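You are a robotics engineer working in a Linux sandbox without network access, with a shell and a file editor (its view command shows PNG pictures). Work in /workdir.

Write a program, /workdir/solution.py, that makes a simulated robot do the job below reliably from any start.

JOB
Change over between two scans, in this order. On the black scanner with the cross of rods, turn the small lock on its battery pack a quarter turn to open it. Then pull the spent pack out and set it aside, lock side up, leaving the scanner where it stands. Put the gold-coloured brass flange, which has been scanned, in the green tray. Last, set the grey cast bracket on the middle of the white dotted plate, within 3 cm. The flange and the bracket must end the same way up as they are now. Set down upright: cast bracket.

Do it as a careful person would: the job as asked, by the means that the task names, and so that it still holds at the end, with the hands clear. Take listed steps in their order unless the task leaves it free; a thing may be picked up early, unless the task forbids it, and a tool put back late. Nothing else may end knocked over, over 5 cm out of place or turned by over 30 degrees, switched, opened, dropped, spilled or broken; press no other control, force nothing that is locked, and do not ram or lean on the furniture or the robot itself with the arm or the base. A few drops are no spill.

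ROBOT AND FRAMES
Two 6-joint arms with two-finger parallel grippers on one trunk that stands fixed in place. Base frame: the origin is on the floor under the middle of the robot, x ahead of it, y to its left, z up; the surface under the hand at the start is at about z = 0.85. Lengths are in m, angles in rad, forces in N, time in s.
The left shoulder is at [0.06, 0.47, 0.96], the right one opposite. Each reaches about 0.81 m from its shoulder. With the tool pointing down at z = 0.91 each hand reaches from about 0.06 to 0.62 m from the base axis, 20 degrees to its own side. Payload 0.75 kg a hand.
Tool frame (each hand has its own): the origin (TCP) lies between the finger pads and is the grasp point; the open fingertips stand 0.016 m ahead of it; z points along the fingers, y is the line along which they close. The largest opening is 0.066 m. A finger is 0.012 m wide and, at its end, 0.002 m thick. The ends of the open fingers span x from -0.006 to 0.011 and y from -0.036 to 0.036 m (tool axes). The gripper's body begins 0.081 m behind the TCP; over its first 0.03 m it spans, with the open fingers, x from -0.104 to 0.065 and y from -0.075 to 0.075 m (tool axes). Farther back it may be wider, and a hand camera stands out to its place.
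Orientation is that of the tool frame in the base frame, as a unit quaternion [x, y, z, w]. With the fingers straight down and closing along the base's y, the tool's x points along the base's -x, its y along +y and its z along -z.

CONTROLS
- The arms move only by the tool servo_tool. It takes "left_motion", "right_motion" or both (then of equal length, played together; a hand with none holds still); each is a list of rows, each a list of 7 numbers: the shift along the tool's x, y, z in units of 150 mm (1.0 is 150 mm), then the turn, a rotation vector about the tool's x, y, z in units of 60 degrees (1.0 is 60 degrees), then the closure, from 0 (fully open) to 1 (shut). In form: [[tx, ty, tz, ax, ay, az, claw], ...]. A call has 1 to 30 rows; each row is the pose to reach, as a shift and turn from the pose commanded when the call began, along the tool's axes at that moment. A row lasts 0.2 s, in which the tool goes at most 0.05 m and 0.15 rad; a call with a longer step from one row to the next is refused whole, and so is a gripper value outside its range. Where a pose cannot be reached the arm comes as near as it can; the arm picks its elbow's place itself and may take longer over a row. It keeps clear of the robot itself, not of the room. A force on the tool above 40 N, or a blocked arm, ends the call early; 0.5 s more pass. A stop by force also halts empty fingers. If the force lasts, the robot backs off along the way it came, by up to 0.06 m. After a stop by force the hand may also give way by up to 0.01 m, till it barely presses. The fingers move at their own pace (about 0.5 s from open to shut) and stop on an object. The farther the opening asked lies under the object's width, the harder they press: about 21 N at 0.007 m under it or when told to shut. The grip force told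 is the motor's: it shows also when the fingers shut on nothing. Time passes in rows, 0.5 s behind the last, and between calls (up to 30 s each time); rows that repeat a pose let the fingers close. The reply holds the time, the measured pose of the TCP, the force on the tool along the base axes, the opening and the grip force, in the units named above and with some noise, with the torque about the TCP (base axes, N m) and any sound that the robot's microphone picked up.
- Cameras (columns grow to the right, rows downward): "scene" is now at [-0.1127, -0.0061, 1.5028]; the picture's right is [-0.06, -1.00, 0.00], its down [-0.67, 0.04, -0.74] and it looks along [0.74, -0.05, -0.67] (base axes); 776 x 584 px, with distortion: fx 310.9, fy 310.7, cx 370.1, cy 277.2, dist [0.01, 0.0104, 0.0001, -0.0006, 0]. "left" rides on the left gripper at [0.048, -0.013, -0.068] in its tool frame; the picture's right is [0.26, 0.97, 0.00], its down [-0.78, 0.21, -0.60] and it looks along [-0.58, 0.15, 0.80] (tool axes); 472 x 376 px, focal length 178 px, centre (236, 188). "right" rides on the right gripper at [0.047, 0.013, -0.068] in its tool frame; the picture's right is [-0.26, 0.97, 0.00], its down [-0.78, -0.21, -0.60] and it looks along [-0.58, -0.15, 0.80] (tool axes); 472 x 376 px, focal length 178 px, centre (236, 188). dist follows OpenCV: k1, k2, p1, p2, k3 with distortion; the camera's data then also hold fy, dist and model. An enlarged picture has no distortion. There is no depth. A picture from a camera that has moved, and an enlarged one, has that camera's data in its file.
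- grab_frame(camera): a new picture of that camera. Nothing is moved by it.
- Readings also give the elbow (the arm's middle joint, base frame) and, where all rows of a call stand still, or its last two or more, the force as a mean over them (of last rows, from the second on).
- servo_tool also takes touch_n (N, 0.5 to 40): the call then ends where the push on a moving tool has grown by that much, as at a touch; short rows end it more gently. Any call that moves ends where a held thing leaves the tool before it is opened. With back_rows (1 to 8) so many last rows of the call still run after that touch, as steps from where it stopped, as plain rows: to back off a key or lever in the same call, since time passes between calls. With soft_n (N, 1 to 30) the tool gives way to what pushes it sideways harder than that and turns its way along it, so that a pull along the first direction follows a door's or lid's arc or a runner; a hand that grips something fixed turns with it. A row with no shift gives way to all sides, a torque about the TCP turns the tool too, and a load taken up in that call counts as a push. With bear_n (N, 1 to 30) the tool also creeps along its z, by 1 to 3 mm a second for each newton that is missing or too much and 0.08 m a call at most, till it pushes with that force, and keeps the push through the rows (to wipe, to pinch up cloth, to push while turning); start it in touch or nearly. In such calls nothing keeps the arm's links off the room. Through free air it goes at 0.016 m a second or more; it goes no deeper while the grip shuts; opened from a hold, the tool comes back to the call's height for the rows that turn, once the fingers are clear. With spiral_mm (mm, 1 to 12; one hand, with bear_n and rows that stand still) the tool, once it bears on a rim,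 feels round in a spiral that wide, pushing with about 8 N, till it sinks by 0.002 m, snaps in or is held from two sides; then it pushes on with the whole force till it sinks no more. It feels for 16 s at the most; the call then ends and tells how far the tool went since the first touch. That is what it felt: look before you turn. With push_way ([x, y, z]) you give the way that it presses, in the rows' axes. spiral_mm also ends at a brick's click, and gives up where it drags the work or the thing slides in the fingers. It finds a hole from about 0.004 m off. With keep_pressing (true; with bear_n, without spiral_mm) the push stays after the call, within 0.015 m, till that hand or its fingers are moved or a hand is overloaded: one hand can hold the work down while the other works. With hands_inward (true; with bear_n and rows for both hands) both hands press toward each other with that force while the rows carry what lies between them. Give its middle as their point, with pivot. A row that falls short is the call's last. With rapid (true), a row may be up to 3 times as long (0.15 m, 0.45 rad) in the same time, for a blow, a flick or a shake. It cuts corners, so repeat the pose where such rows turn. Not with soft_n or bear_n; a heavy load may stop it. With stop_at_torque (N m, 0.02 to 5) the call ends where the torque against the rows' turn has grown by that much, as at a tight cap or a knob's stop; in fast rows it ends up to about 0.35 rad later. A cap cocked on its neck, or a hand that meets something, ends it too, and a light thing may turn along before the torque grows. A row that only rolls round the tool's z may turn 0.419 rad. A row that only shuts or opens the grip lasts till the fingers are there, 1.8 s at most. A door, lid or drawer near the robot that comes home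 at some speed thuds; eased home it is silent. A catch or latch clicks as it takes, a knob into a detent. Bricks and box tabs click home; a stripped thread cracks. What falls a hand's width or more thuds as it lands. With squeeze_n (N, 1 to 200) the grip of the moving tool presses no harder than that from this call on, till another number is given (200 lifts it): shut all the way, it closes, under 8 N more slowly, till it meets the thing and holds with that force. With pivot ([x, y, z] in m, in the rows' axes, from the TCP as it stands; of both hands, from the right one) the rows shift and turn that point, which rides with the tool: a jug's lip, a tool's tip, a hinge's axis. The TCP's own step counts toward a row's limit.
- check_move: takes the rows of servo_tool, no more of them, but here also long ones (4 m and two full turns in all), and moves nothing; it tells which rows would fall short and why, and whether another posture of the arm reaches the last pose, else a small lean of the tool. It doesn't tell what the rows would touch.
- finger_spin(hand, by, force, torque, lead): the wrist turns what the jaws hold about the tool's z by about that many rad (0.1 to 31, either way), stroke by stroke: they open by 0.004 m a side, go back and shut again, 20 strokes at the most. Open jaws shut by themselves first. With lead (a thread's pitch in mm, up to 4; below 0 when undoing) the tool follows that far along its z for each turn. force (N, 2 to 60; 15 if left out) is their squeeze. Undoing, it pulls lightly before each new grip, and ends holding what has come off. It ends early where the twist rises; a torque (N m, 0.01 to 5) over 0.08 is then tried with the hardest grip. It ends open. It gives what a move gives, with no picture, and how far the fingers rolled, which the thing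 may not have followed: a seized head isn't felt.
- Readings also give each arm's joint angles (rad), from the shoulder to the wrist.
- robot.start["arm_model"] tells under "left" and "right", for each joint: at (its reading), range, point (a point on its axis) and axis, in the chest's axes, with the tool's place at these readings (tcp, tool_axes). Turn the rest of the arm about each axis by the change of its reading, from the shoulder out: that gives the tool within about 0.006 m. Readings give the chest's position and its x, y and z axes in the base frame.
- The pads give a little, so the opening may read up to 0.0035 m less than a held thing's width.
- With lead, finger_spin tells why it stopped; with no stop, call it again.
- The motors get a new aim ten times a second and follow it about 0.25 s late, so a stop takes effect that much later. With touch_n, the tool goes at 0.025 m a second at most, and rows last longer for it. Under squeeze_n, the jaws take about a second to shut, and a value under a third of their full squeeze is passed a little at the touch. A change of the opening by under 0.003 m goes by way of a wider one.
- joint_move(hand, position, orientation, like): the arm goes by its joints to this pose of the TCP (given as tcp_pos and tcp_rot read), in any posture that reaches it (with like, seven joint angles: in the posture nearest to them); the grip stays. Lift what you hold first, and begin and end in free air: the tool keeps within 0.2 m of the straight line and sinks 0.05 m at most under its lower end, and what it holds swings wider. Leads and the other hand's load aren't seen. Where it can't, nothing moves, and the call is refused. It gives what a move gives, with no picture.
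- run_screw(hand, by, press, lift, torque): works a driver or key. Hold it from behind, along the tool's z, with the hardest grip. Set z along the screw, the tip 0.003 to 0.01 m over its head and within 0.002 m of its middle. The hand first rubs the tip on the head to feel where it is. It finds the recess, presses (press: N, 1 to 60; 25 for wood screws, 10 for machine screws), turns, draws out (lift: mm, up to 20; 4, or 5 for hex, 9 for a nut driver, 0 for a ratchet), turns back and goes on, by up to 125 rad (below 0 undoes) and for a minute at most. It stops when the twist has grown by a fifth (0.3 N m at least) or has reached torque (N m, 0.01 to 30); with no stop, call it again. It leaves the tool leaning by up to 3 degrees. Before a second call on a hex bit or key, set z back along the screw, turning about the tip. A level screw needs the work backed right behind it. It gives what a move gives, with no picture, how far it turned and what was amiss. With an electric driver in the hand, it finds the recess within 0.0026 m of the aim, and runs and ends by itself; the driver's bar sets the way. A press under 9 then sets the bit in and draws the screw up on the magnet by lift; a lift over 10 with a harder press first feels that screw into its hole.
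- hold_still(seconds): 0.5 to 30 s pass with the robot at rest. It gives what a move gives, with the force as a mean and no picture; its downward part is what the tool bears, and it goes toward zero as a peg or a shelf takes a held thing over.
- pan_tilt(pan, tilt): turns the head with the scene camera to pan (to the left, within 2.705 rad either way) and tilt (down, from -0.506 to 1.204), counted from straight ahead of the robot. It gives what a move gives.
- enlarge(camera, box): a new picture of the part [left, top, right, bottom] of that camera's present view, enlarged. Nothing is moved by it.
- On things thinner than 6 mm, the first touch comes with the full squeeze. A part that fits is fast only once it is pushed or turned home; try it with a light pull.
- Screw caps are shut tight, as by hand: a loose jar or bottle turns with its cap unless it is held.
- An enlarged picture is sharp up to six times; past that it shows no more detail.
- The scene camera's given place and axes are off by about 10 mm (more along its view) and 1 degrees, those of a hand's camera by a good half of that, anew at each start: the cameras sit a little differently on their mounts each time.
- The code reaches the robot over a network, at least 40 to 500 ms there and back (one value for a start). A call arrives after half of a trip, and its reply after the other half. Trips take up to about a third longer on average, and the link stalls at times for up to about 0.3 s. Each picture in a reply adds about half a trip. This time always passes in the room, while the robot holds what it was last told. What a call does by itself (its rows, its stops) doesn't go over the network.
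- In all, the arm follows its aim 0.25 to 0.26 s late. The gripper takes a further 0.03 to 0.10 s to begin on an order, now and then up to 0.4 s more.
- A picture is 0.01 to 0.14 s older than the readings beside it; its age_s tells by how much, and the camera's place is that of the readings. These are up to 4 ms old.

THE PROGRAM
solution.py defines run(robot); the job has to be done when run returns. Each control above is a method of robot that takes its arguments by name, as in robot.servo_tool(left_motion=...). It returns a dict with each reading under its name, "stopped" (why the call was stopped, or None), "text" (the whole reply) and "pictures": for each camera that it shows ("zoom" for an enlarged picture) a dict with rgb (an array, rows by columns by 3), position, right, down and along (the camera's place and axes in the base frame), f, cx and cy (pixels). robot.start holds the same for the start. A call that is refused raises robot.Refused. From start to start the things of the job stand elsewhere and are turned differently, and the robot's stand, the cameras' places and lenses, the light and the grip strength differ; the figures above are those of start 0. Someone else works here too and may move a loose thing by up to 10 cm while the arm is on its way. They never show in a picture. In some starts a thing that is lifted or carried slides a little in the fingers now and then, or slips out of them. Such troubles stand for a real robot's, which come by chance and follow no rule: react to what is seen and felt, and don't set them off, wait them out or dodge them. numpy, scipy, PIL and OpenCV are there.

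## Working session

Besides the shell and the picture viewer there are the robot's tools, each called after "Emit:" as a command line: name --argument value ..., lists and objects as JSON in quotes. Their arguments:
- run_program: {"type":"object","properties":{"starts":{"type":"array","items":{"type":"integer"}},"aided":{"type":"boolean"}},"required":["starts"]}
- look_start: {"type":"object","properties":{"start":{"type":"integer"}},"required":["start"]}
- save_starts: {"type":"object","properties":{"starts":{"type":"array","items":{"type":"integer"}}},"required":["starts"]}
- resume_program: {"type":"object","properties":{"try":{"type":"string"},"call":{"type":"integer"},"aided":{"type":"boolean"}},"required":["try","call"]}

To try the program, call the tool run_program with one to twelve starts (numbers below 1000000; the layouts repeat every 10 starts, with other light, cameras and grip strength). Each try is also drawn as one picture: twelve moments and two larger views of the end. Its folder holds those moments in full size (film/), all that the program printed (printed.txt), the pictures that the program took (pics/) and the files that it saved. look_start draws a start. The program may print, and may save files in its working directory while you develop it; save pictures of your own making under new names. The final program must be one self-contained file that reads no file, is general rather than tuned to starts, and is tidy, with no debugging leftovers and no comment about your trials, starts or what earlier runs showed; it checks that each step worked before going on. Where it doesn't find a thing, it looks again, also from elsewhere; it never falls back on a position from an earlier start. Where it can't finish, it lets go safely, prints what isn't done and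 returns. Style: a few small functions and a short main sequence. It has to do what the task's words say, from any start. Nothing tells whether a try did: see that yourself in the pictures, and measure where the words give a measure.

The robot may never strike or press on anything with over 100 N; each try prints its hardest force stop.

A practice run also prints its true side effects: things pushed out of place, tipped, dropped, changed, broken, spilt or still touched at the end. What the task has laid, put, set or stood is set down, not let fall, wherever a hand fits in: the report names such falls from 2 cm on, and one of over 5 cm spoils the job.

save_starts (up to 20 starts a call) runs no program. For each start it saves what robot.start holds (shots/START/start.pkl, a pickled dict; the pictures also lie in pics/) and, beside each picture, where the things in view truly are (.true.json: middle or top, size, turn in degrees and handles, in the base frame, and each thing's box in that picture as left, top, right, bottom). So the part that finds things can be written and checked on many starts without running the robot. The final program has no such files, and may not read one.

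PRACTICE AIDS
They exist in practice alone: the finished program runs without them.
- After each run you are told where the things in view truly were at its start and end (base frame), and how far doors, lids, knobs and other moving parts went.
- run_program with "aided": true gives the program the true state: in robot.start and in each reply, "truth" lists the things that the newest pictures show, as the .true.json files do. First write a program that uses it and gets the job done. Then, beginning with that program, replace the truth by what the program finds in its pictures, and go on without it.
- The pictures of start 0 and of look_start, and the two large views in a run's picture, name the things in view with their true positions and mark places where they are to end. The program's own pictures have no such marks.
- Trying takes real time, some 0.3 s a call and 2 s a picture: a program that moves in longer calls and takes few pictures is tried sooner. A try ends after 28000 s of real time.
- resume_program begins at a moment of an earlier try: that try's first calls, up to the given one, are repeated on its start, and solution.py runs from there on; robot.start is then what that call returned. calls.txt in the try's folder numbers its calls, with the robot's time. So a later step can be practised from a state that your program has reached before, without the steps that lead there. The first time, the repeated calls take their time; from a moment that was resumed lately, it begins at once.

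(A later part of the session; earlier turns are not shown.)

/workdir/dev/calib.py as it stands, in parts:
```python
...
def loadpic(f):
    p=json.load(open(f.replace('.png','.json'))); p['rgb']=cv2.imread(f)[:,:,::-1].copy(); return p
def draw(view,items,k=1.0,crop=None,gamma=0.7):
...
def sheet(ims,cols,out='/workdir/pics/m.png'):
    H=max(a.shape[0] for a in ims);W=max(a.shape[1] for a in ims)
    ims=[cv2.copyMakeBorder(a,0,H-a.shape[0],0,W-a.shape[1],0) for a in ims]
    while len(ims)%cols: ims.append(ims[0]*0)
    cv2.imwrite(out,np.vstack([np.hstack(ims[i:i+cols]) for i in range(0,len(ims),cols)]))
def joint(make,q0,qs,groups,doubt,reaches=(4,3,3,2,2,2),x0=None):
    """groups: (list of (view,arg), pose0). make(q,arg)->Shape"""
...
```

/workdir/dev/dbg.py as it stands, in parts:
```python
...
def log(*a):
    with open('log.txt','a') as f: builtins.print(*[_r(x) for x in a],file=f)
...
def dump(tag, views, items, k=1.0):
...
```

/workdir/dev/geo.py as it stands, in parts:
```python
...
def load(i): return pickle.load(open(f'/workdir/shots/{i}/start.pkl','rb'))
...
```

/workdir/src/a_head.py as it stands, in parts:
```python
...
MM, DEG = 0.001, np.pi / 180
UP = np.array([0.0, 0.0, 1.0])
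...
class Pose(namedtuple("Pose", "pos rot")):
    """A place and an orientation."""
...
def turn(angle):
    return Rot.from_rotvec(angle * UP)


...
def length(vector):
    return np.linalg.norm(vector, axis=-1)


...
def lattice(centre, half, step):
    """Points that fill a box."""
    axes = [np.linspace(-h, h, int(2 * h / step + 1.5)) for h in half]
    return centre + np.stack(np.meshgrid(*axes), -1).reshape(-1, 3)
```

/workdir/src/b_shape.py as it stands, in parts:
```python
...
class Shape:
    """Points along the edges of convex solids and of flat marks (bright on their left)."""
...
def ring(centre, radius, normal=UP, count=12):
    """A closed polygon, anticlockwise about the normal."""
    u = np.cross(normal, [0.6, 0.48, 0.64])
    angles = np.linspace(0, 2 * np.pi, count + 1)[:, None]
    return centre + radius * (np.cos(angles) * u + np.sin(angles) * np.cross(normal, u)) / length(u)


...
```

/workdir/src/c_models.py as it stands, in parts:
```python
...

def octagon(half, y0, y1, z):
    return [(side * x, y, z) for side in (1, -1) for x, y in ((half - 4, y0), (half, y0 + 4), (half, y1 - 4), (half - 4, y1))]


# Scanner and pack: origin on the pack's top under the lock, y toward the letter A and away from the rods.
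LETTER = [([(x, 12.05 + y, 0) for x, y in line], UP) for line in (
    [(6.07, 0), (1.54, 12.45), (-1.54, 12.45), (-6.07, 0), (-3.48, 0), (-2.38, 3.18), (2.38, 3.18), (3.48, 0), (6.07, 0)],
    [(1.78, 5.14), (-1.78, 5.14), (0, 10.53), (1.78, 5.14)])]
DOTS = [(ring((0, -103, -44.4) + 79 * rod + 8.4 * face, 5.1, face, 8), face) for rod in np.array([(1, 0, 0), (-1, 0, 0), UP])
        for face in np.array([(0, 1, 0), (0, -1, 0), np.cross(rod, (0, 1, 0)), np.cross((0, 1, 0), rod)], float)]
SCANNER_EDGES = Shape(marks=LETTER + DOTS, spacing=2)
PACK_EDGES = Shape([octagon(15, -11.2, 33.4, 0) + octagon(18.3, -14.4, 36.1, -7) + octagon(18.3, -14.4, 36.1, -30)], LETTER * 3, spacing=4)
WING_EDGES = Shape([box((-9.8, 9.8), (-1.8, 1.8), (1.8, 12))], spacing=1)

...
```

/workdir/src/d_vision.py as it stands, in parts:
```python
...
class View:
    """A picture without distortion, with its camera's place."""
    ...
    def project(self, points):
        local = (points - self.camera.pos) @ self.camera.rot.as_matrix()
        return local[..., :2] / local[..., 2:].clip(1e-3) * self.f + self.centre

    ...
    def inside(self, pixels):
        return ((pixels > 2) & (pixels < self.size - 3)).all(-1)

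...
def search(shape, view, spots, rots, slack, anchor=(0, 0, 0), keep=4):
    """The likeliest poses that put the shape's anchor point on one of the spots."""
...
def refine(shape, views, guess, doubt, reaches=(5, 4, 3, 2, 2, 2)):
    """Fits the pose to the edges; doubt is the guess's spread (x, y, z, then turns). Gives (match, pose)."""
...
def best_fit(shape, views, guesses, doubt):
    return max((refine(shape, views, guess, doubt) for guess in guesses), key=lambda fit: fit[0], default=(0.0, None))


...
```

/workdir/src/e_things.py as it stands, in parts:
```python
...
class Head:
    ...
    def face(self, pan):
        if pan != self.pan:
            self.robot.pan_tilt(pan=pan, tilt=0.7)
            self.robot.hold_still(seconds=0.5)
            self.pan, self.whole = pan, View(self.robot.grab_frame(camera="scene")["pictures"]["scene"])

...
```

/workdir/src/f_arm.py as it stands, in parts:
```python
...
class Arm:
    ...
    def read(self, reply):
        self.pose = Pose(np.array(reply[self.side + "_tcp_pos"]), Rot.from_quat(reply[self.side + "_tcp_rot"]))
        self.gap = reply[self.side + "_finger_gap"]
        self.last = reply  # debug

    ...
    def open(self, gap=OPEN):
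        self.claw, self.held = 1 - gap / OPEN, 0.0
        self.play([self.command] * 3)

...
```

View /workdir/pics/m.png

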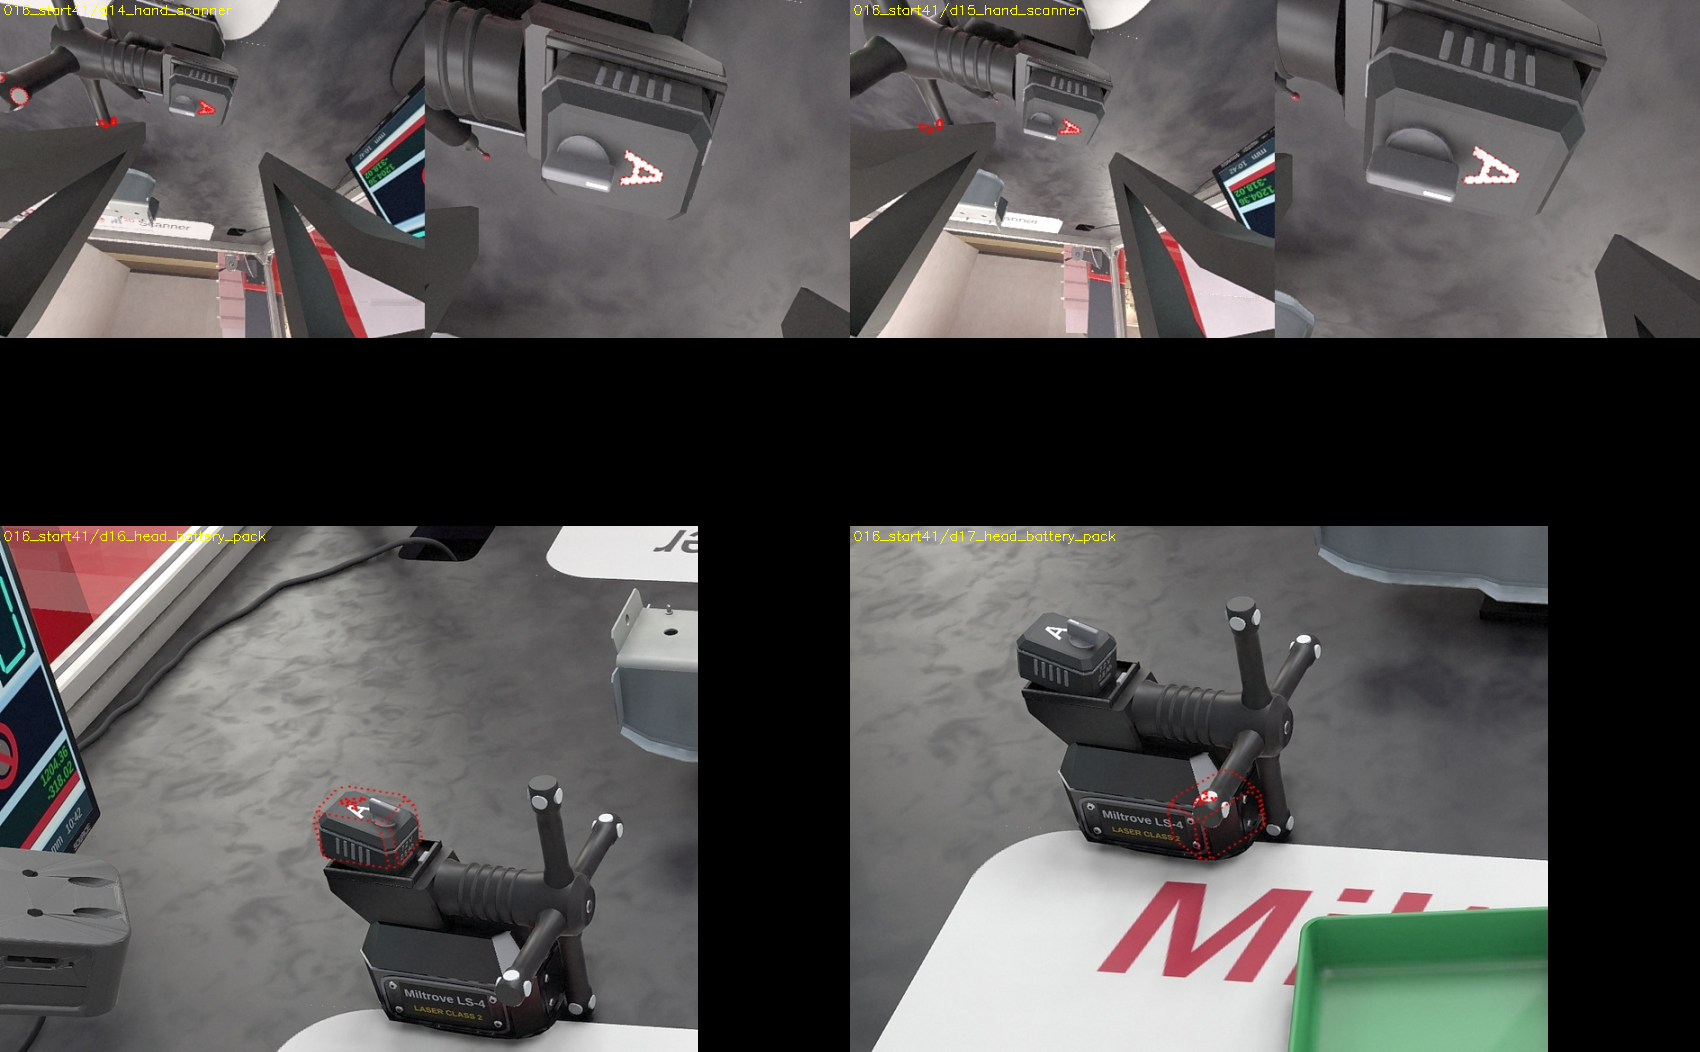

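```bash
cd /workdir; cat dev/calib.py | head -70; ls runs/016_start40/pics | grep png | tr '\n' ' '; cat runs/016_start40/pics/*zoom.json | head -c 900; ls runs
```

```text
import sys,pickle,glob,json
exec(''.join(open('/workdir/src/'+f).read() for f in ('a_head.py','b_shape.py','c_models.py','d_vision.py')))
np.set_printoptions(precision=4, suppress=True, linewidth=160)
def loadpic(f):
    p=json.load(open(f.replace('.png','.json'))); p['rgb']=cv2.imread(f)[:,:,::-1].copy(); return p
def draw(view,items,k=1.0,crop=None,gamma=0.7):
    a=(255*(view.rgb[:,:,::-1]/255.)**gamma).astype(np.uint8); o=np.zeros(2)
    if crop is not None:
        c,h=crop; o=np.clip(np.round(c-h),0,view.size-2*h).astype(int); a=a[o[1]:o[1]+2*h,o[0]:o[0]+2*h]
    a=cv2.resize(a,None,fx=k,fy=k,interpolation=cv2.INTER_CUBIC if k>=1 else cv2.INTER_AREA)
    for (sh,pose),col in zip(items,itertools.cycle([(0,0,255),(0,255,0),(255,0,255),(255,255,0),(0,255,255)])):
        i,px,ac=view.outline(sh,pose)
        for u in px:
            u=(u-o+0.5)*k-0.5
            if abs(u).max()<1e4: cv2.circle(a,(int(u[0]*16),int(u[1]*16)),12,col,-1,cv2.LINE_AA,4)
    return a
def sheet(ims,cols,out='/workdir/pics/m.png'):
    H=max(a.shape[0] for a in ims);W=max(a.shape[1] for a in ims)
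    ims=[cv2.copyMakeBorder(a,0,H-a.shape[0],0,W-a.shape[1],0) for a in ims]
    while len(ims)%cols: ims.append(ims[0]*0)
    cv2.imwrite(out,np.vstack([np.hstack(ims[i:i+cols]) for i in range(0,len(ims),cols)]))
def joint(make,q0,qs,groups,doubt,reaches=(4,3,3,2,2,2),x0=None):
    """groups: (list of (view,arg), pose0). make(q,arg)->Shape"""
    q0=np.array(q0,float); qs=np.array(qs,float); n=len(q0); G=len(groups); doubt=np.array(doubt); x=np.zeros(n+6*G)
    if x0 is not None: x[n:]=np.ravel(x0)
    def mv(p,e): return Pose(p.pos+e[:3]*doubt[:3],Rot.from_rotvec(e[3:]*doubt[3:])*p.rot)
    for reach in reaches:
        J=[];O=[];C=[]; q=q0+x[:n]*qs; cache={}
        for g,(vs,p0) in enumerate(groups):
            e=x[n+6*g:n+6*g+6]; P=mv(p0,e)
            for v,arg in vs:
                if arg not in cache:
                    sh=make(q,arg); D=[]
                    from scipy.spatial import cKDTree
                    for k in range(n):
                        s2=make(q+1e-3*np.eye(n)[k],arg); j=cKDTree(s2.points).query(sh.points)[1]; d=(s2.points[j]-sh.points); d[length(d)>2e-5]=0; D.append(d/1e-3*qs[k])
                    cache[arg]=sh,D
                sh,D=cache[arg]
                i,px,ac=v.outline(sh,P); u=v.inside(px); i,px,ac=i[u],px[u],ac[u]
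                if not len(i): continue
                o,c=v.nearest_edges(px,ac,sh.marked[i],reach); j=np.zeros((len(i),len(x)))
                for k in range(n): j[:,k]=((v.project(P.at(sh.points[i]+1e-3*D[k][i]))-px)*ac).sum(1)/1e-3
                for k in range(6): j[:,n+6*g+k]=((v.project(mv(p0,e+0.01*np.eye(6)[k]).at(sh.points[i]))-px)*ac).sum(1)/0.01
                J.append(j);O.append(o);C.append(c)
        J=np.vstack(J);O=np.concatenate(O);C=np.concatenate(C); s=np.zeros(len(x))
        for sc in (reach,reach/2,reach/3):
            w=C**2/(1+((O-J@s)/sc)**2); s=np.linalg.solve((J.T*w)@J+2*np.eye(len(x)),(J.T*w)@O-2*x)
        x+=s
    print('match',np.mean(C*np.exp(-0.5*((O-J@s)/1.2)**2)),'med',np.median(abs(O-J@s)))
    E=x[n:].reshape(-1,6)
    return q0+x[:n]*qs,[mv(p0,e) for (_,p0),e in zip(groups,E)],E
000_left.png 000_right.png 000_scene.png 005_left.png 006_zoom.png 011_right.png 012_zoom.png 021_scene.png 022_zoom.png 023_zoom.png 024_zoom.png 027_zoom.png 028_left.png 029_zoom.png 034_left.png 035_zoom.png 036_left.png 037_zoom.png 055_left.png 056_zoom.png 057_left.png 058_zoom.png 062_zoom.png 063_zoom.png 064_zoom.png 066_zoom.png 067_zoom.png 068_zoom.png 070_zoom.png 071_zoom.png 072_zoom.png 073_zoom.png 074_zoom.png 076_zoom.png 078_zoom.png 079_zoom.png 080_zoom.png 083_zoom.png 084_left.png 085_zoom.png 089_zoom.png 092_zoom.png 093_left.png 094_zoom.png 098_zoom.png 100_zoom.png 101_left.png 102_zoom.png 106_zoom.png 109_zoom.png 110_left.png 111_zoom.png 115_zoom.png 117_zoom.png 118_left.png 119_zoom.png 123_zoom.png {"position": [0.172, 0.2836, 1.1195], "right": [0.7314, 0.6517, -0.2005], "down": [0.0876, 0.2017, 0.9755], "along": [0.6762, -0.7312, 0.0904], "f": 320.0, "cx": 236.9, "cy": 194.3, "age_s": 0.023}{"position": [0.2766, -0.4598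, 1.1235], "right": [0.1286, 0.9678, 0.2167], "down": [-0.1181, -0.202, 0.9722], "along": [0.9846, -0.1506, 0.0883], "f": 320.0, "cx": 238.7, "cy": 196.1, "age_s": 0.045}{"position": [-0.1111, 0.0094, 1.5063], "right": [0.0972, -0.9953, 0.0], "down": [-0.6424, -0.0627, -0.7638], "along": [0.7602, 0.0742, -0.6454], "f": 851.0, "cx": 571.2, "cy": 322.6, "age_s": 0.038}{"position": [-0.1111, 0.0094, 1.5063], "right": [0.0972, -0.9953, 0.0], "down": [-0.6424, -0.0627, -0.7638], "along": [0.7602, 0.0742, -0.6454], "f": 850.6, "cx": 79.5, "cy": 277.8, "age_s": 0.039}{"position": [-0.1111, 0.0094, 1.5063], "right": [0.0972, -0.9953, 0.0], "down": [-0.6424, -0.0627, -0.7638002_start1
003_start0
003_start2
004_start0
004_start1
005_start2
006_start3
007_start21
007_start22
007_start23
007_start25
007_start26
007_start27
007_start28
007_start29
008_start4
008_start9
009_start31
009_start36
009_start39
010_start3
011_start14
011_start25
011_start3
012_start25
012_start3
013_start3
013_start7
014_start3
015_start3
016_start40
016_start41
016_start46
```

```bash
cd /workdir; cat > dev/packviews.py <<'EOF'
exec(open('/workdir/dev/calib.py').read())
import re,os
def mount_of(run,side='left'):
    for l in open(run+'/log.txt'):
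        if l.startswith('mount '+side):
            a=[np.array(x.split(),float) for x in re.findall(r'\[([^\]]*)\]',l)]
            return Pose(a[0]*MM,Rot.from_rotvec(a[1]*DEG))
def pairs(run,side='left'):
    m=mount_of(run,side); out=[]
    for f in sorted(glob.glob(run+'/pics/*_%s.png'%side)):
        n=int(os.path.basename(f)[:3]); z=run+'/pics/%03d_zoom.png'%(n+1)
        if n>14 and os.path.exists(z): out.append((n,View(loadpic(f),m),View(loadpic(z),m)))
    return out
SEAT={'015_start3':(.586,.345,49),'016_start40':(.692,.276,-94),'016_start41':(.604,.372,-6),'016_start46':(.669,.354,90)}
if __name__=='__main__':
    ims=[];G=[]
    for run,(x,y,yaw) in SEAT.items():
        for n,w,c in pairs('runs/'+run):
            g=Pose(np.array([x,y,.987]),turn(yaw*DEG))
            if length(w.camera.pos-g.pos)>0.2 or not c.inside(c.project(g.pos)) or (run=='016_start40' and n>95): continue
            gs=search(PACK_EDGES,w,lattice(g.pos,(.016,.016,.01),2*MM),[turn(g.yaw+k*3*DEG) for k in range(-2,3)],1)
            _,p=best_fit(PACK_EDGES,[w],gs,[8*MM]*3+[3*DEG]*3)
            m,p=refine(PACK_EDGES,[w,c],p,[8*MM]*3+[3*DEG]*3)
            print(run,n,round(m,2),((p.pos-g.pos)/MM).round(1),((p.rot*g.rot.inv()).as_rotvec()/DEG).round(1))
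            ims.append(draw(c,[(PACK_EDGES,p)],0.8)); G.append((run,n,w,c,p))
    sheet(ims,5); pickle.dump([(r,n,p.pos,p.rot.as_quat()) for r,n,w,c,p in G],open('dev/packposes.pkl','wb'))
EOF
python3 dev/packviews.py
```

```text
015_start3 32 0.55 [ 0.1  4.2 14.6] [4.1 2.1 1.7]
015_start3 41 0.68 [-1.4 -0.6 -0. ] [-0.   0.3  1.7]
015_start3 43 0.65 [-1.3 -0.6  0. ] [-0.   0.2  1.8]
015_start3 59 0.67 [-0.5  0.6 -0.3] [ 0.5 -1.3  5.8]
015_start3 61 0.67 [-0.1  0.6 -1.5] [ 1.6 -2.9  5.6]
015_start3 119 0.58 [-2.7  2.2  3.5] [1.4 2.6 4.4]
015_start3 123 0.64 [-0.4  0.7 -0.5] [ 1.9 -1.4  6. ]
016_start40 28 0.66 [ 2.  -3.5 10.3] [-0.8 -0.7  3.4]
016_start40 34 0.65 [-1.7 -3.3  8. ] [-0.8  0.2  3.1]
016_start40 36 0.61 [-0.7 -4.   6.5] [-0.3 -1.5  3.5]
016_start40 55 0.62 [-0.9 -3.9  7.1] [-1.4  0.5  4.4]
016_start40 57 0.61 [-0.8 -4.   7.1] [-1.4  0.6  4.5]
016_start40 84 0.47 [ 3.4 -2.7  6.1] [-4.5 -3.5  4.3]
016_start40 93 0.42 [-0.9 -2.7  9.4] [-2.4 -1.3  5.2]
016_start41 28 0.69 [ 2.7 -0.1 -0.9] [ 1.  -2.5  3.3]
016_start41 34 0.65 [ 0.8 -0.5  1.4] [-1.6  2.1  1.9]
016_start41 36 0.61 [ 0.4 -0.8  1.8] [0.7 3.3 2.7]
016_start41 54 0.66 [1.4 0.1 0.4] [-0.6  1.1  3. ]
016_start41 56 0.65 [1.5 0.2 0.1] [-0.3  1.3  3.1]
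016_start41 82 0.66 [1.7 0.  1. ] [1.5 3.3 2.7]
016_start41 88 0.66 [ 0.6 -0.9  1.1] [1.3 2.1 2.9]
016_start46 29 0.66 [-2.6 -4.9  4.9] [-0.9  3.9 -0.7]
016_start46 33 0.63 [-2.1 -1.1  1.7] [-0.5  5.1 -0.8]
016_start46 36 0.63 [-2.1 -0.9  1.9] [-0.5  5.1 -0.7]
016_start46 53 0.66 [-0.5 -1.1  2.6] [-4.1  2.4 -0.6]
016_start46 56 0.69 [ 0.  -1.1  2. ] [-3.7  2.  -1.3]
016_start46 82 0.68 [ 0.7 -3.   1.3] [-2.3  1.5 -1.4]
016_start46 87 0.66 [1.  1.2 0.7] [-2.1  1.5 -0.8]
```

View /workdir/pics/m.png

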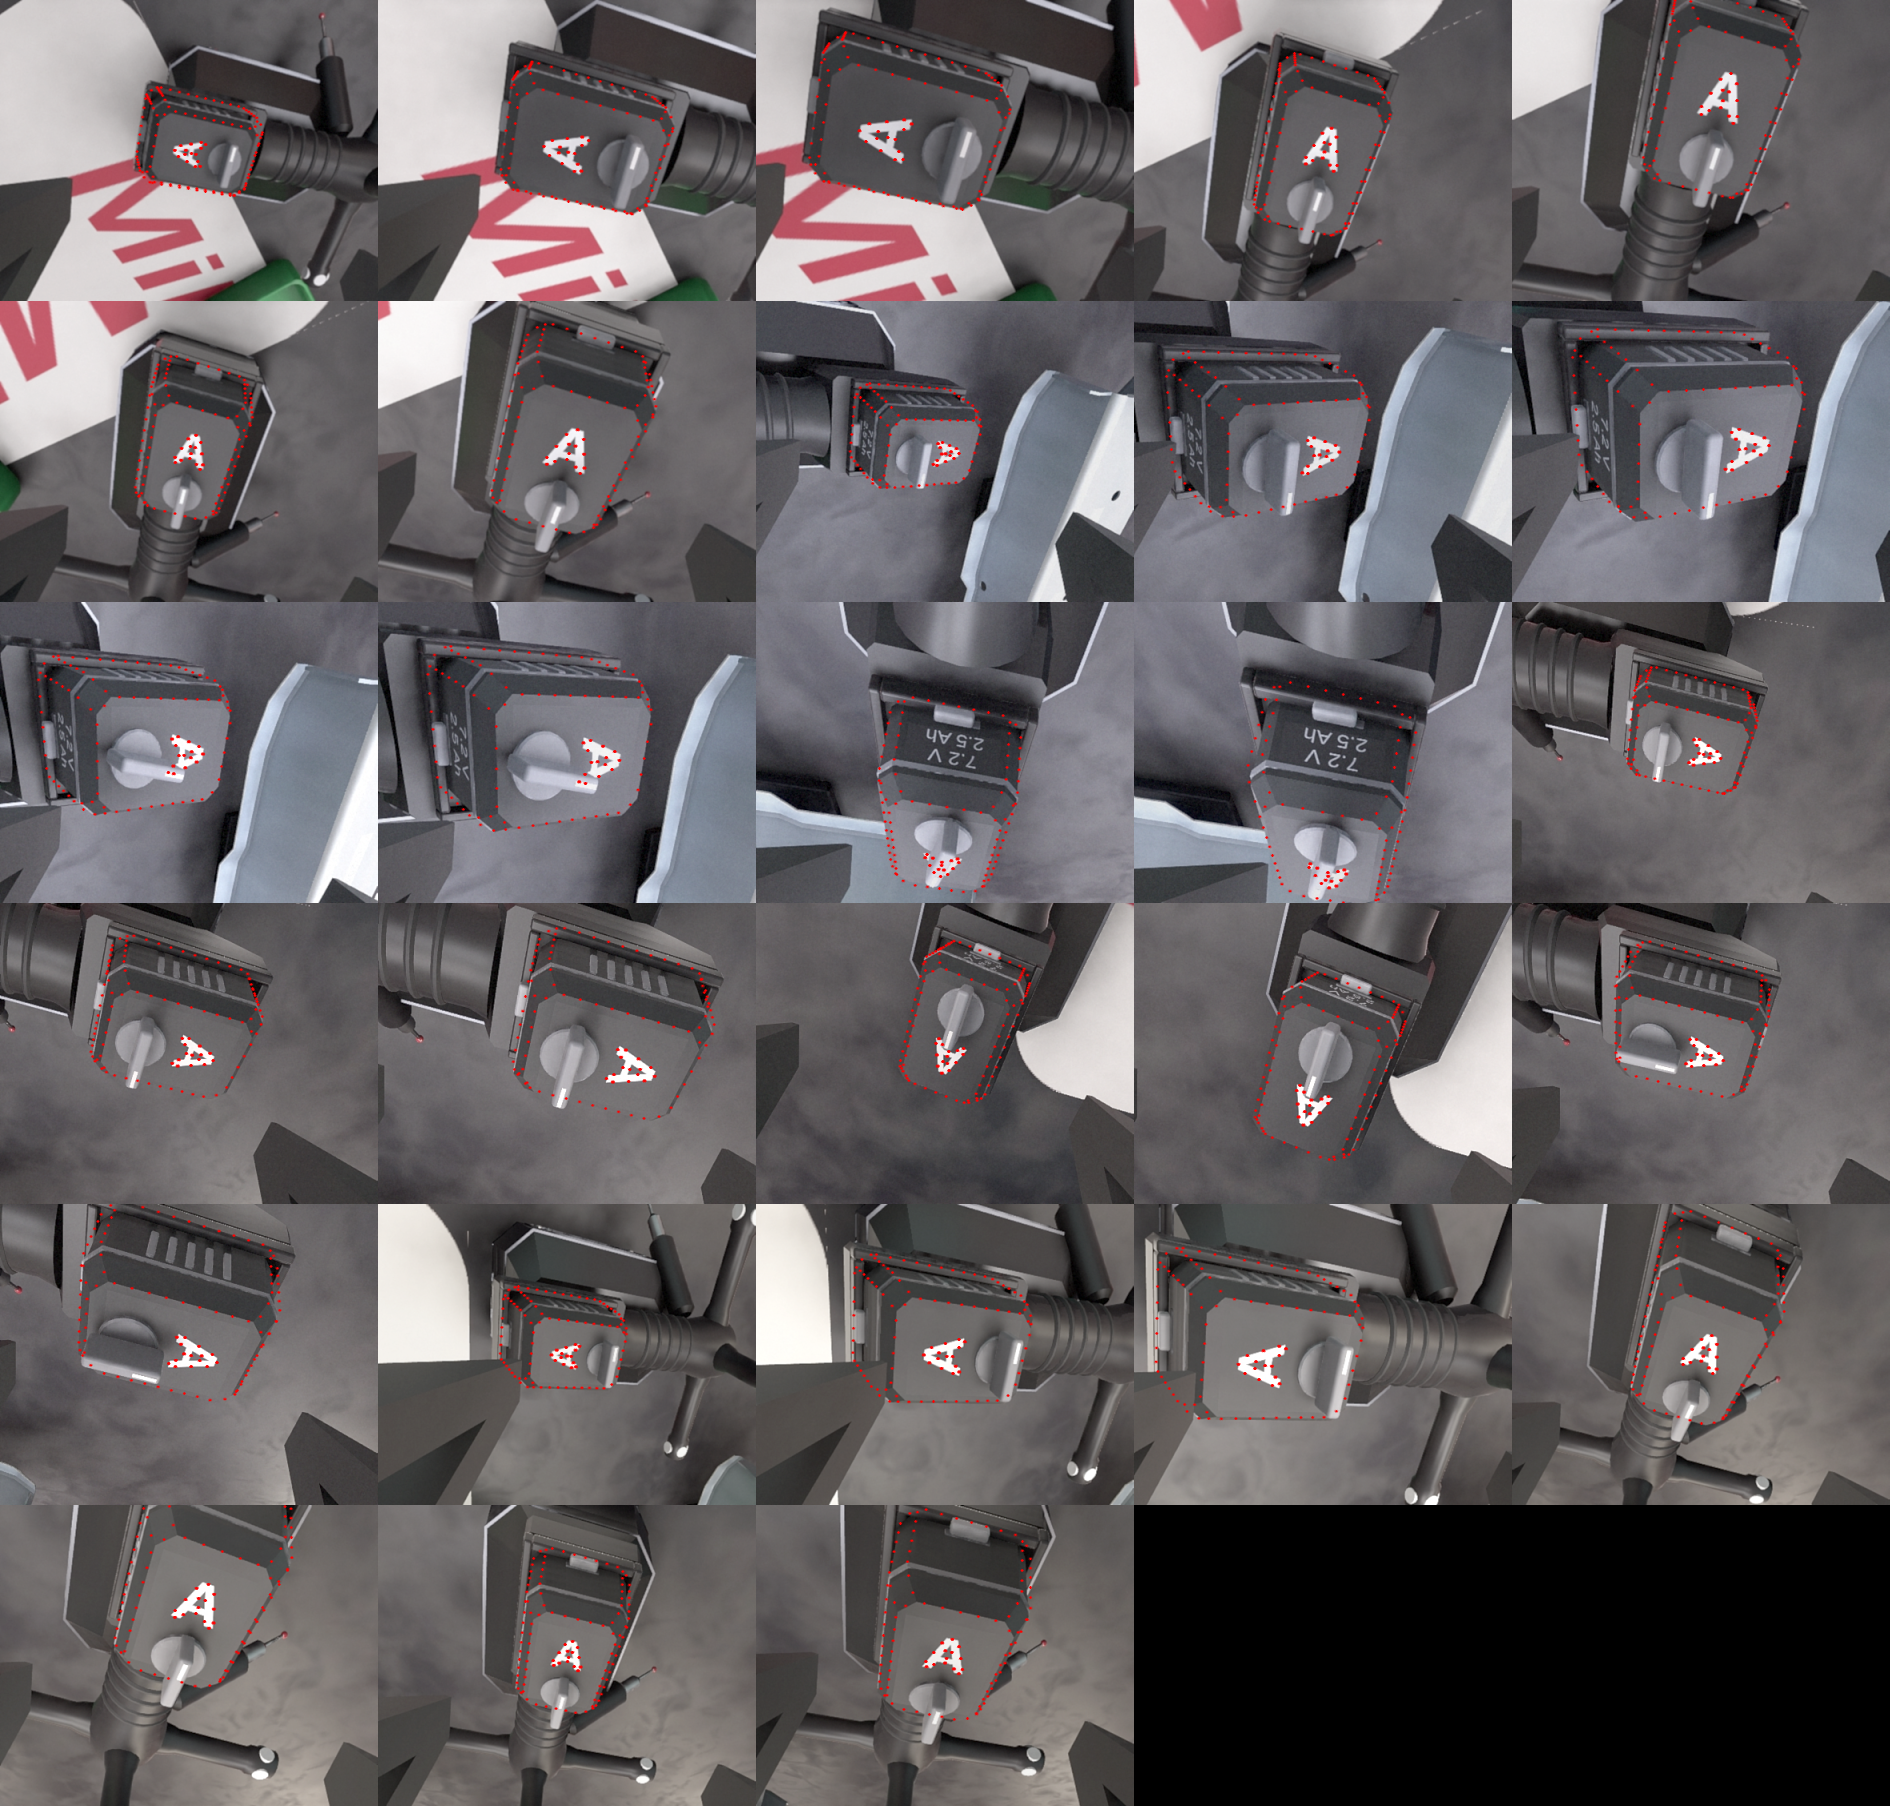

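```bash
cd /workdir; cat > dev/packfit.py <<'EOF'
exec(open('/workdir/dev/packviews.py').read().split("if __name__")[0])
PP={(r,n):Pose(p,Rot.from_quat(q)) for r,n,p,q in pickle.load(open('dev/packposes.pkl','rb'))}
def octa(half,y0,y1,c,z):
    return np.array([(half-c,y0,z),(half,y0+c,z),(half,y1-c,z),(half-c,y1,z),(c-half,y1,z),(-half,y1-c,z),(-half,y0+c,z),(c-half,y0,z),(half-c,y0,z)],float)
def band(lo,hi):
    out=[]
    for k in range(8):
        n=np.cross(lo[k+1]-lo[k],UP); n/=length(n)
        out+= [([lo[k],lo[k+1]],n),([hi[k+1],hi[k]],n)]
    return out
def make(q,arg):
    th,ty0,ty1,tc, bh,by0,by1,bc,bz,bz2, dr,dz, rx,ry,rp,rw,rz0,rz1=q
    ribs=[([(s*rx,ry+rp*k+s*e*rw,z) for z in (rz0,rz1)][::e],np.array([s,0,0.])) for s in (1,-1) for k in range(-2,3) for e in (1,-1)]
    marks=LETTER+band(octa(bh,by0,by1,bc,bz2),octa(bh,by0,by1,bc,bz))+[(ring((0,0,dz),dr,UP,16),UP)]+ribs+(DOTS if arg else [])
    top=octa(th,ty0,ty1,tc,0)
    S=Shape([np.vstack([top[1:],octa(bh-.05,by0+.05,by1-.05,bc,bz)[1:]])],marks,2)
    return S
if __name__=='__main__':
    q0=[15,-11.2,33.4,4, 18.3,-14.4,36.1,4,-7,-8.2, 7.5,1.8, 17.6,11,4.5,0.9,-22,-12]
    groups=[];names=[]
    for run,(x,y,yaw) in SEAT.items():
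        for n,w,c in pairs('runs/'+run):
            if (run,n) not in PP: continue
            g=Pose(np.array([x,y,.987]),turn(yaw*DEG)); p=PP[run,n]
            if run!='016_start40':
                m,p2=best_fit(SCANNER_EDGES,[w,c],[p,Pose(p.pos,g.rot)]+search(SCANNER_EDGES,w,lattice(g.pos,(.01,.01,.01),2*MM),[turn(g.yaw+k*3*DEG) for k in range(-2,3)],1),[8*MM]*3+[3*DEG]*3)
                if m>0.5: p=p2
            groups.append(([(w,1),(c,0)],p)); names.append((run,n))
    q=q0
    for it in range(3):
        q,P,E=joint(make,q,[1]*len(q),groups,[3*MM]*3+[2*DEG]*3,(5,4,3,2,2) if it==0 else (3,2,2))
        groups=[(g[0],p) for g,p in zip(groups,P)]
        print(q.round(2))
    for (run,n),p in zip(names,P):
        x,y,yaw=SEAT[run]; g=Pose(np.array([x,y,.987]),turn(yaw*DEG))
        print(run,n,((p.pos-g.pos)/MM).round(1),((p.rot*g.rot.inv()).as_rotvec()/DEG).round(1))
    pickle.dump([(r,n,p.pos,p.rot.as_quat()) for (r,n),p in zip(names,P)],open('dev/packposes2.pkl','wb'))
    sheet([draw(groups[i][0][1][0],[(make(q,0),P[i])],1.3) for i in (2,9,13,20,23,27)],3)
EOF
time python3 dev/packfit.py
```

```text
match 0.6416183011779135 med 0.42905481287532166
[ 15.14 -11.06  33.1    4.07  18.19 -14.27  36.36   4.    -6.33  -8.84   8.18   1.87  18.03  10.94   5.01   1.11 -22.   -12.  ]
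match 0.6424935957928485 med 0.42667412883571376
[ 15.15 -11.08  33.11   4.07  18.22 -14.31  36.39   4.01  -6.33  -8.86   8.19   1.89  18.03  10.94   5.01   1.12 -22.   -12.  ]
match 0.6426053231651478 med 0.4269262328322317
[ 15.16 -11.09  33.12   4.07  18.23 -14.31  36.4    4.01  -6.33  -8.86   8.19   1.89  18.05  10.95   5.02   1.12 -22.   -12.  ]
015_start3 32 [-0.8 -0.4 -1.7] [-0.5 -0.9  2.1]
015_start3 41 [-1.4 -0.8 -0.7] [-0.1 -0.4  1.9]
015_start3 43 [-1.4 -0.8 -0.7] [-0.1 -0.4  1.9]
015_start3 59 [-0.   0.6 -1.4] [ 0.1 -1.8  5.4]
015_start3 61 [-0.1  0.6 -1.4] [ 0.1 -1.8  5.4]
015_start3 119 [-0.   1.4 -0.8] [ 0.7 -1.4  5.6]
015_start3 123 [-0.4  0.7 -0.7] [ 0.5 -1.2  5.5]
016_start40 28 [ 4.3 -5.4  6.7] [-3.5 -2.3  3.9]
016_start40 34 [ 0.2 -5.   4.8] [-3.6 -2.1  3.7]
016_start40 36 [ 0.3 -5.   4.9] [-3.5 -2.2  3.8]
016_start40 55 [ 0.9 -5.   4. ] [-4.5 -2.1  4.7]
016_start40 57 [ 0.9 -5.   3.9] [-4.2 -2.1  4.7]
016_start40 84 [ 2.1 -2.8  6.7] [-4.6 -2.3  4.5]
016_start40 93 [ 2.1 -2.9  7.6] [-5.3 -2.9  4.3]
016_start41 28 [ 2.4 -0.1 -0.2] [ 0.1 -0.3  2.8]
016_start41 34 [ 1.8 -0.4 -0.3] [ 0.5 -0.1  2.9]
016_start41 36 [ 1.8 -0.4 -0.3] [ 0.5 -0.1  2.9]
016_start41 54 [ 1.4 -0.   0.6] [-0.9  1.2  2.9]
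016_start41 56 [ 1.6  0.4 -0.6] [0.6 1.2 3.2]
016_start41 82 [ 2.7 -0.1 -0.2] [0.3 0.5 2.7]
016_start41 88 [ 1.8 -0.8 -0.1] [0.3 0.  2.6]
016_start46 29 [-0.2 -6.8  0.6] [-4.3 -0.2 -0.1]
016_start46 33 [-0.8 -2.   0.1] [-4.5  0.2  0.1]
016_start46 36 [-0.7 -1.9  0.2] [-4.5  0.2  0.1]
016_start46 53 [ 1.7 -0.9  0.3] [-3.8 -0.3 -1.8]
016_start46 56 [ 1.7 -0.8  0.2] [-3.8 -0.4 -1.8]
016_start46 82 [ 1.8 -2.9  0.3] [-3.5 -0.2 -1.9]
016_start46 87 [1.6 1.2 0.5] [-3.6 -0.2 -1.3]
real	0m9.329s
user	0m11.069s
sys	0m0.471s
```

View /workdir/pics/m.png

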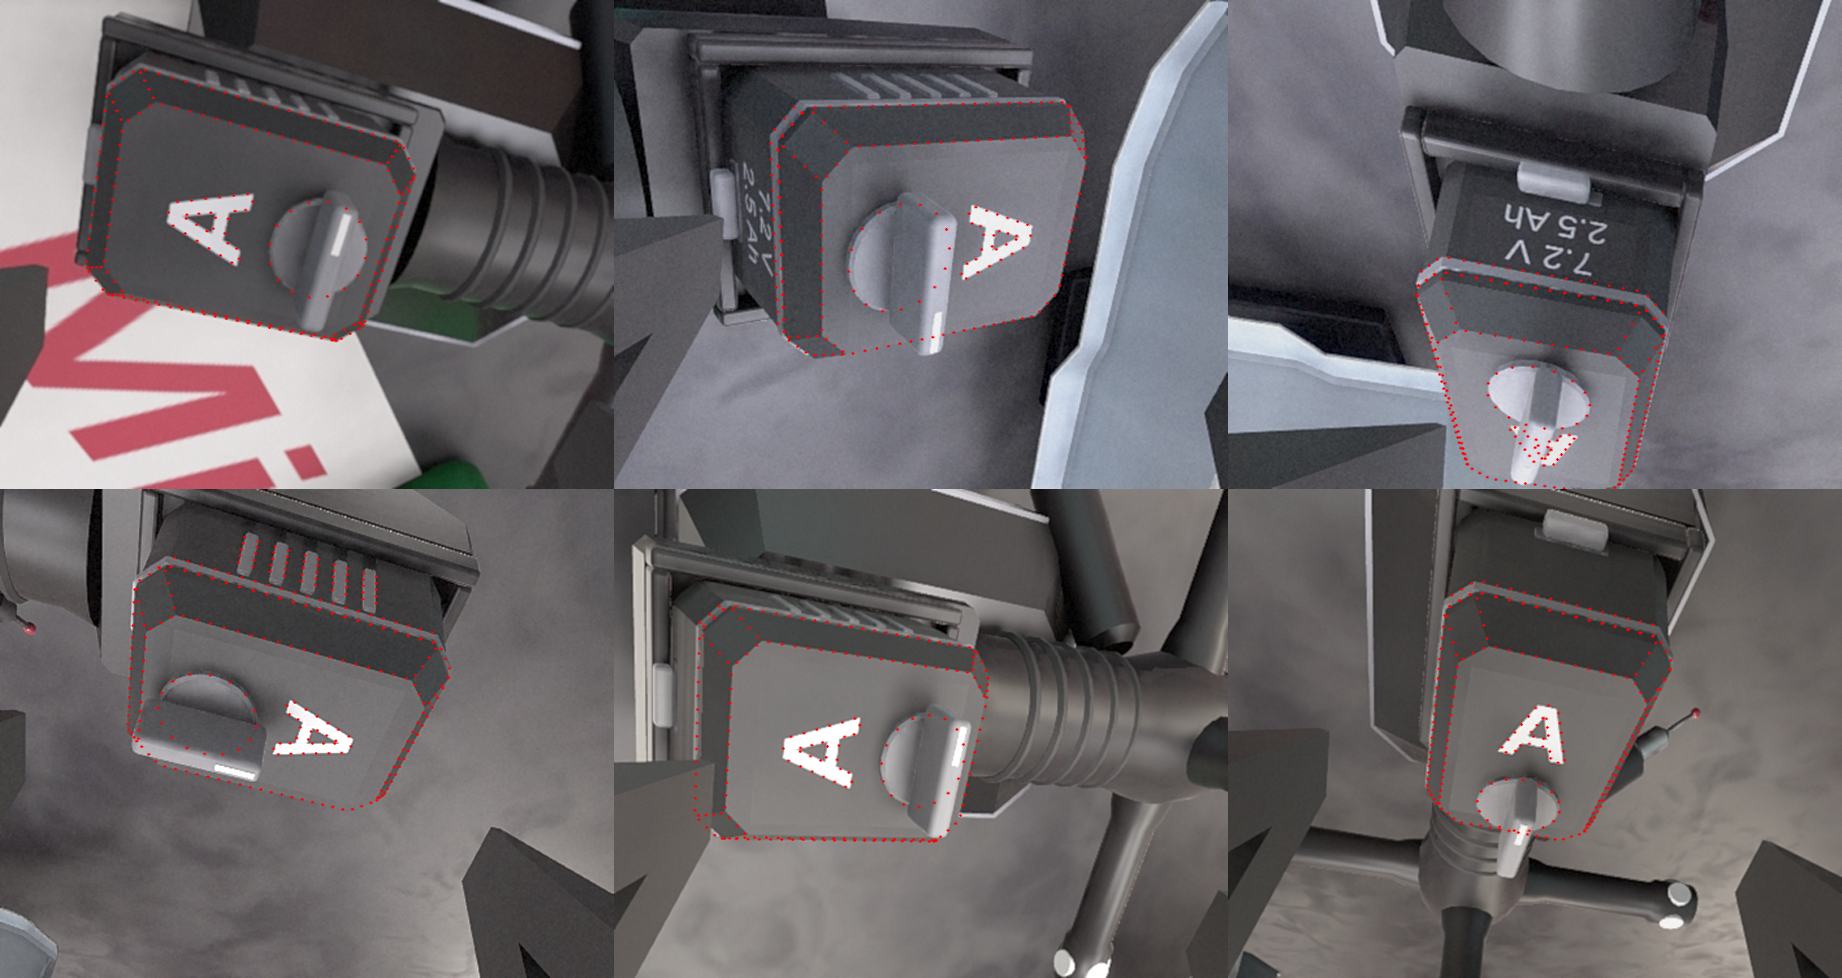

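```bash
cd /workdir; cp -r src dev/src_016; python3 - <<'EOF'
def sub(f,a,b):
    s=open(f).read(); assert s.count(a)==1,(f,a,s.count(a)); open(f,'w').write(s.replace(a,b))
def between(f,a,b,new):
    s=open(f).read(); i=s.index(a); j=s.index(b,i) if b else len(s); open(f,'w').write(s[:i]+new+s[j:])
f='src/c_models.py'
between(f,'def octagon','# Scanner and pack','''def octagon(half_x, half_y, z):
    """A closed section of the pack, anticlockwise."""
    right = np.array([(half_x - 4, -half_y), (half_x, 4 - half_y), (half_x, half_y - 4), (half_x - 4, half_y)])
    return np.c_[np.vstack([right, -right, right[0]]) + [0, 11], np.full(9, z)]


def stripe(start, end, across):
    """The two long edges of a light stripe on an upright face."""
    normal = np.cross(end - start, across)
    return [([start, end], normal / length(normal)), ([end + across, start + across], normal / length(normal))]


''')
between(f,'PACK_EDGES =','WING_EDGES','''BAND = [edge for a, b in itertools.pairwise(octagon(18.2, 25.3, -8.8)) for edge in stripe(a, b, 2.5 * UP)]
RIBS = [edge for side in (1, -1) for y in range(1, 22, 5)
        for edge in stripe(np.array([18 * side, y - 1.1 * side, -12]), np.array([18 * side, y - 1.1 * side, -22]), [0, 2.2 * side, 0])]
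PACK_EDGES = Shape([np.vstack([octagon(15.1, 22.1, 0), octagon(18.1, 25.2, -6.3), octagon(18, 25, -30)])],
                   LETTER * 2 + BAND + RIBS + [(ring(1.9 * UP, 8.2, UP, 16), UP)], spacing=2.5)
''')
EOF
python3 --version; cat > dev/packeval.py <<'EOF'
exec(open('/workdir/dev/packviews.py').read().split("if __name__")[0])
import time
PP={(r,n):Pose(p,Rot.from_quat(q)) for r,n,p,q in pickle.load(open('dev/packposes2.pkl','rb'))}
rng=np.random.default_rng(0); doubt=[8*MM]*3+[3*DEG]*3
for run in SEAT:
    for n,w,c in pairs('runs/'+run):
        if (run,n) not in PP: continue
        T=PP[run,n]; out=[]
        t=time.time()
        for k in range(3):
            g=Pose(T.pos+rng.uniform(-1,1,3)*[.025,.025,.014],turn(T.yaw+rng.uniform(-7,7)*DEG))
            gs=search(PACK_EDGES,w,lattice(g.pos,(.055,.055,.02),2.5*MM),[turn(g.yaw+k*4*DEG) for k in range(-2,3)],2,keep=6)
            fits=sorted([refine(PACK_EDGES,[w],x,doubt) for x in gs],key=lambda f:-f[0])
            m,p=refine(PACK_EDGES,[w,c],fits[0][1],doubt)
            false=max([f[0] for f in fits if length(f[1].pos-T.pos)>0.006],default=0)
            out.append('%.2f/%.2f (%.2f) %.1fmm %.1f°'%(fits[0][0],m,false,length(p.pos-T.pos)/MM,(p.rot*T.rot.inv()).magnitude()/DEG))
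        print(run[4:],n,' | '.join(out),'%.1fs'%((time.time()-t)/3))
EOF
python3 dev/packeval.py
```

```text
Python 3.13.15
start3 32 0.59/0.60 (0.45) 4.6mm 7.3° | 0.60/0.57 (0.60) 9.9mm 7.7° | 0.61/0.51 (0.61) 24.2mm 2.0° 0.8s
start3 41 0.67/0.64 (0.38) 1.5mm 1.6° | 0.67/0.64 (0.55) 2.2mm 1.7° | 0.63/0.66 (0.60) 0.8mm 0.8° 0.7s
start3 43 0.67/0.63 (0.41) 1.4mm 1.6° | 0.63/0.57 (0.40) 5.1mm 7.1° | 0.67/0.65 (0.42) 0.7mm 0.7° 0.9s
start3 59 0.57/0.53 (0.57) 7.9mm 8.1° | 0.60/0.58 (0.57) 1.0mm 7.0° | 0.62/0.66 (0.41) 1.5mm 0.9° 0.9s
start3 61 0.63/0.65 (0.40) 0.4mm 1.6° | 0.64/0.66 (0.41) 0.5mm 1.6° | 0.64/0.65 (0.41) 0.4mm 1.6° 0.9s
start3 119 0.58/0.53 (0.58) 5.1mm 7.6° | 0.58/0.53 (0.58) 5.1mm 7.6° | 0.57/0.59 (0.41) 0.8mm 0.6° 0.9s
start3 123 0.60/0.61 (0.35) 0.4mm 0.4° | 0.61/0.62 (0.32) 0.4mm 0.4° | 0.61/0.62 (0.33) 0.4mm 0.4° 1.1s
start40 28 0.61/0.65 (0.41) 0.3mm 0.2° | 0.55/0.55 (0.49) 4.4mm 3.6° | 0.62/0.65 (0.49) 0.4mm 0.2° 0.8s
start40 34 0.65/0.66 (0.43) 0.6mm 0.5° | 0.65/0.66 (0.42) 0.6mm 0.5° | 0.66/0.66 (0.40) 0.6mm 0.5° 0.8s
start40 36 0.65/0.65 (0.40) 0.6mm 0.5° | 0.65/0.65 (0.35) 0.6mm 0.5° | 0.57/0.62 (0.42) 0.7mm 0.7° 1.0s
start40 55 0.63/0.59 (0.35) 2.3mm 4.3° | 0.63/0.64 (0.41) 0.5mm 0.8° | 0.59/0.59 (0.38) 2.3mm 4.3° 0.8s
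start40 57 0.63/0.57 (0.45) 2.4mm 4.2° | 0.63/0.63 (0.39) 0.5mm 0.6° | 0.62/0.57 (0.39) 2.4mm 4.2° 0.7s
start40 84 0.54/0.52 (0.39) 0.1mm 0.9° | 0.55/0.52 (0.42) 0.1mm 0.9° | 0.54/0.52 (0.41) 0.1mm 0.9° 0.9s
start40 93 0.56/0.54 (0.49) 0.3mm 0.9° | 0.57/0.54 (0.38) 0.3mm 0.9° | 0.57/0.54 (0.38) 0.3mm 0.9° 1.1s
start41 28 0.65/0.65 (0.36) 0.0mm 1.3° | 0.65/0.65 (0.40) 0.0mm 1.3° | 0.65/0.65 (0.37) 0.0mm 1.3° 1.0s
start41 34 0.63/0.65 (0.43) 0.1mm 0.2° | 0.62/0.61 (0.38) 1.9mm 4.3° | 0.61/0.60 (0.40) 1.8mm 4.2° 0.9s
start41 36 0.63/0.65 (0.39) 0.0mm 0.2° | 0.62/0.60 (0.36) 1.8mm 4.3° | 0.62/0.65 (0.42) 0.0mm 0.2° 0.7s
start41 54 0.63/0.62 (0.42) 0.7mm 0.2° | 0.60/0.56 (0.37) 1.2mm 6.5° | 0.63/0.63 (0.61) 0.4mm 2.3° 0.7s
start41 56 0.64/0.63 (0.54) 0.8mm 2.4° | 0.64/0.63 (0.46) 0.8mm 2.4° | 0.64/0.63 (0.54) 0.8mm 2.4° 0.7s
start41 82 0.64/0.66 (0.39) 0.3mm 0.9° | 0.64/0.66 (0.41) 0.2mm 0.9° | 0.63/0.59 (0.34) 1.1mm 4.1° 0.7s
start41 88 0.65/0.65 (0.37) 0.1mm 0.3° | 0.65/0.65 (0.37) 0.1mm 0.3° | 0.65/0.65 (0.26) 0.1mm 0.3° 1.1s
start46 29 0.59/0.58 (0.44) 4.8mm 5.8° | 0.55/0.57 (0.45) 2.5mm 4.8° | 0.59/0.58 (0.45) 4.8mm 5.8° 1.1s
start46 33 0.56/0.60 (0.44) 0.5mm 1.9° | 0.59/0.60 (0.31) 0.5mm 1.9° | 0.58/0.56 (0.38) 1.8mm 3.9° 1.1s
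start46 36 0.57/0.53 (0.32) 2.2mm 6.9° | 0.57/0.59 (0.35) 0.5mm 1.9° | 0.57/0.55 (0.42) 1.4mm 5.2° 1.0s
start46 53 0.67/0.61 (0.55) 2.8mm 2.5° | 0.67/0.62 (0.42) 2.8mm 2.4° | 0.67/0.62 (0.38) 2.7mm 2.1° 1.0s
start46 56 0.67/0.66 (0.40) 1.3mm 1.0° | 0.67/0.66 (0.44) 1.3mm 1.0° | 0.67/0.66 (0.40) 1.3mm 1.0° 1.0s
start46 82 0.66/0.65 (0.35) 1.4mm 1.3° | 0.66/0.64 (0.41) 1.4mm 1.4° | 0.66/0.65 (0.42) 1.4mm 1.3° 1.0s
start46 87 0.65/0.61 (0.36) 0.8mm 0.9° | 0.65/0.63 (0.36) 0.2mm 0.6° | 0.65/0.63 (0.38) 0.2mm 0.6° 1.3s
```

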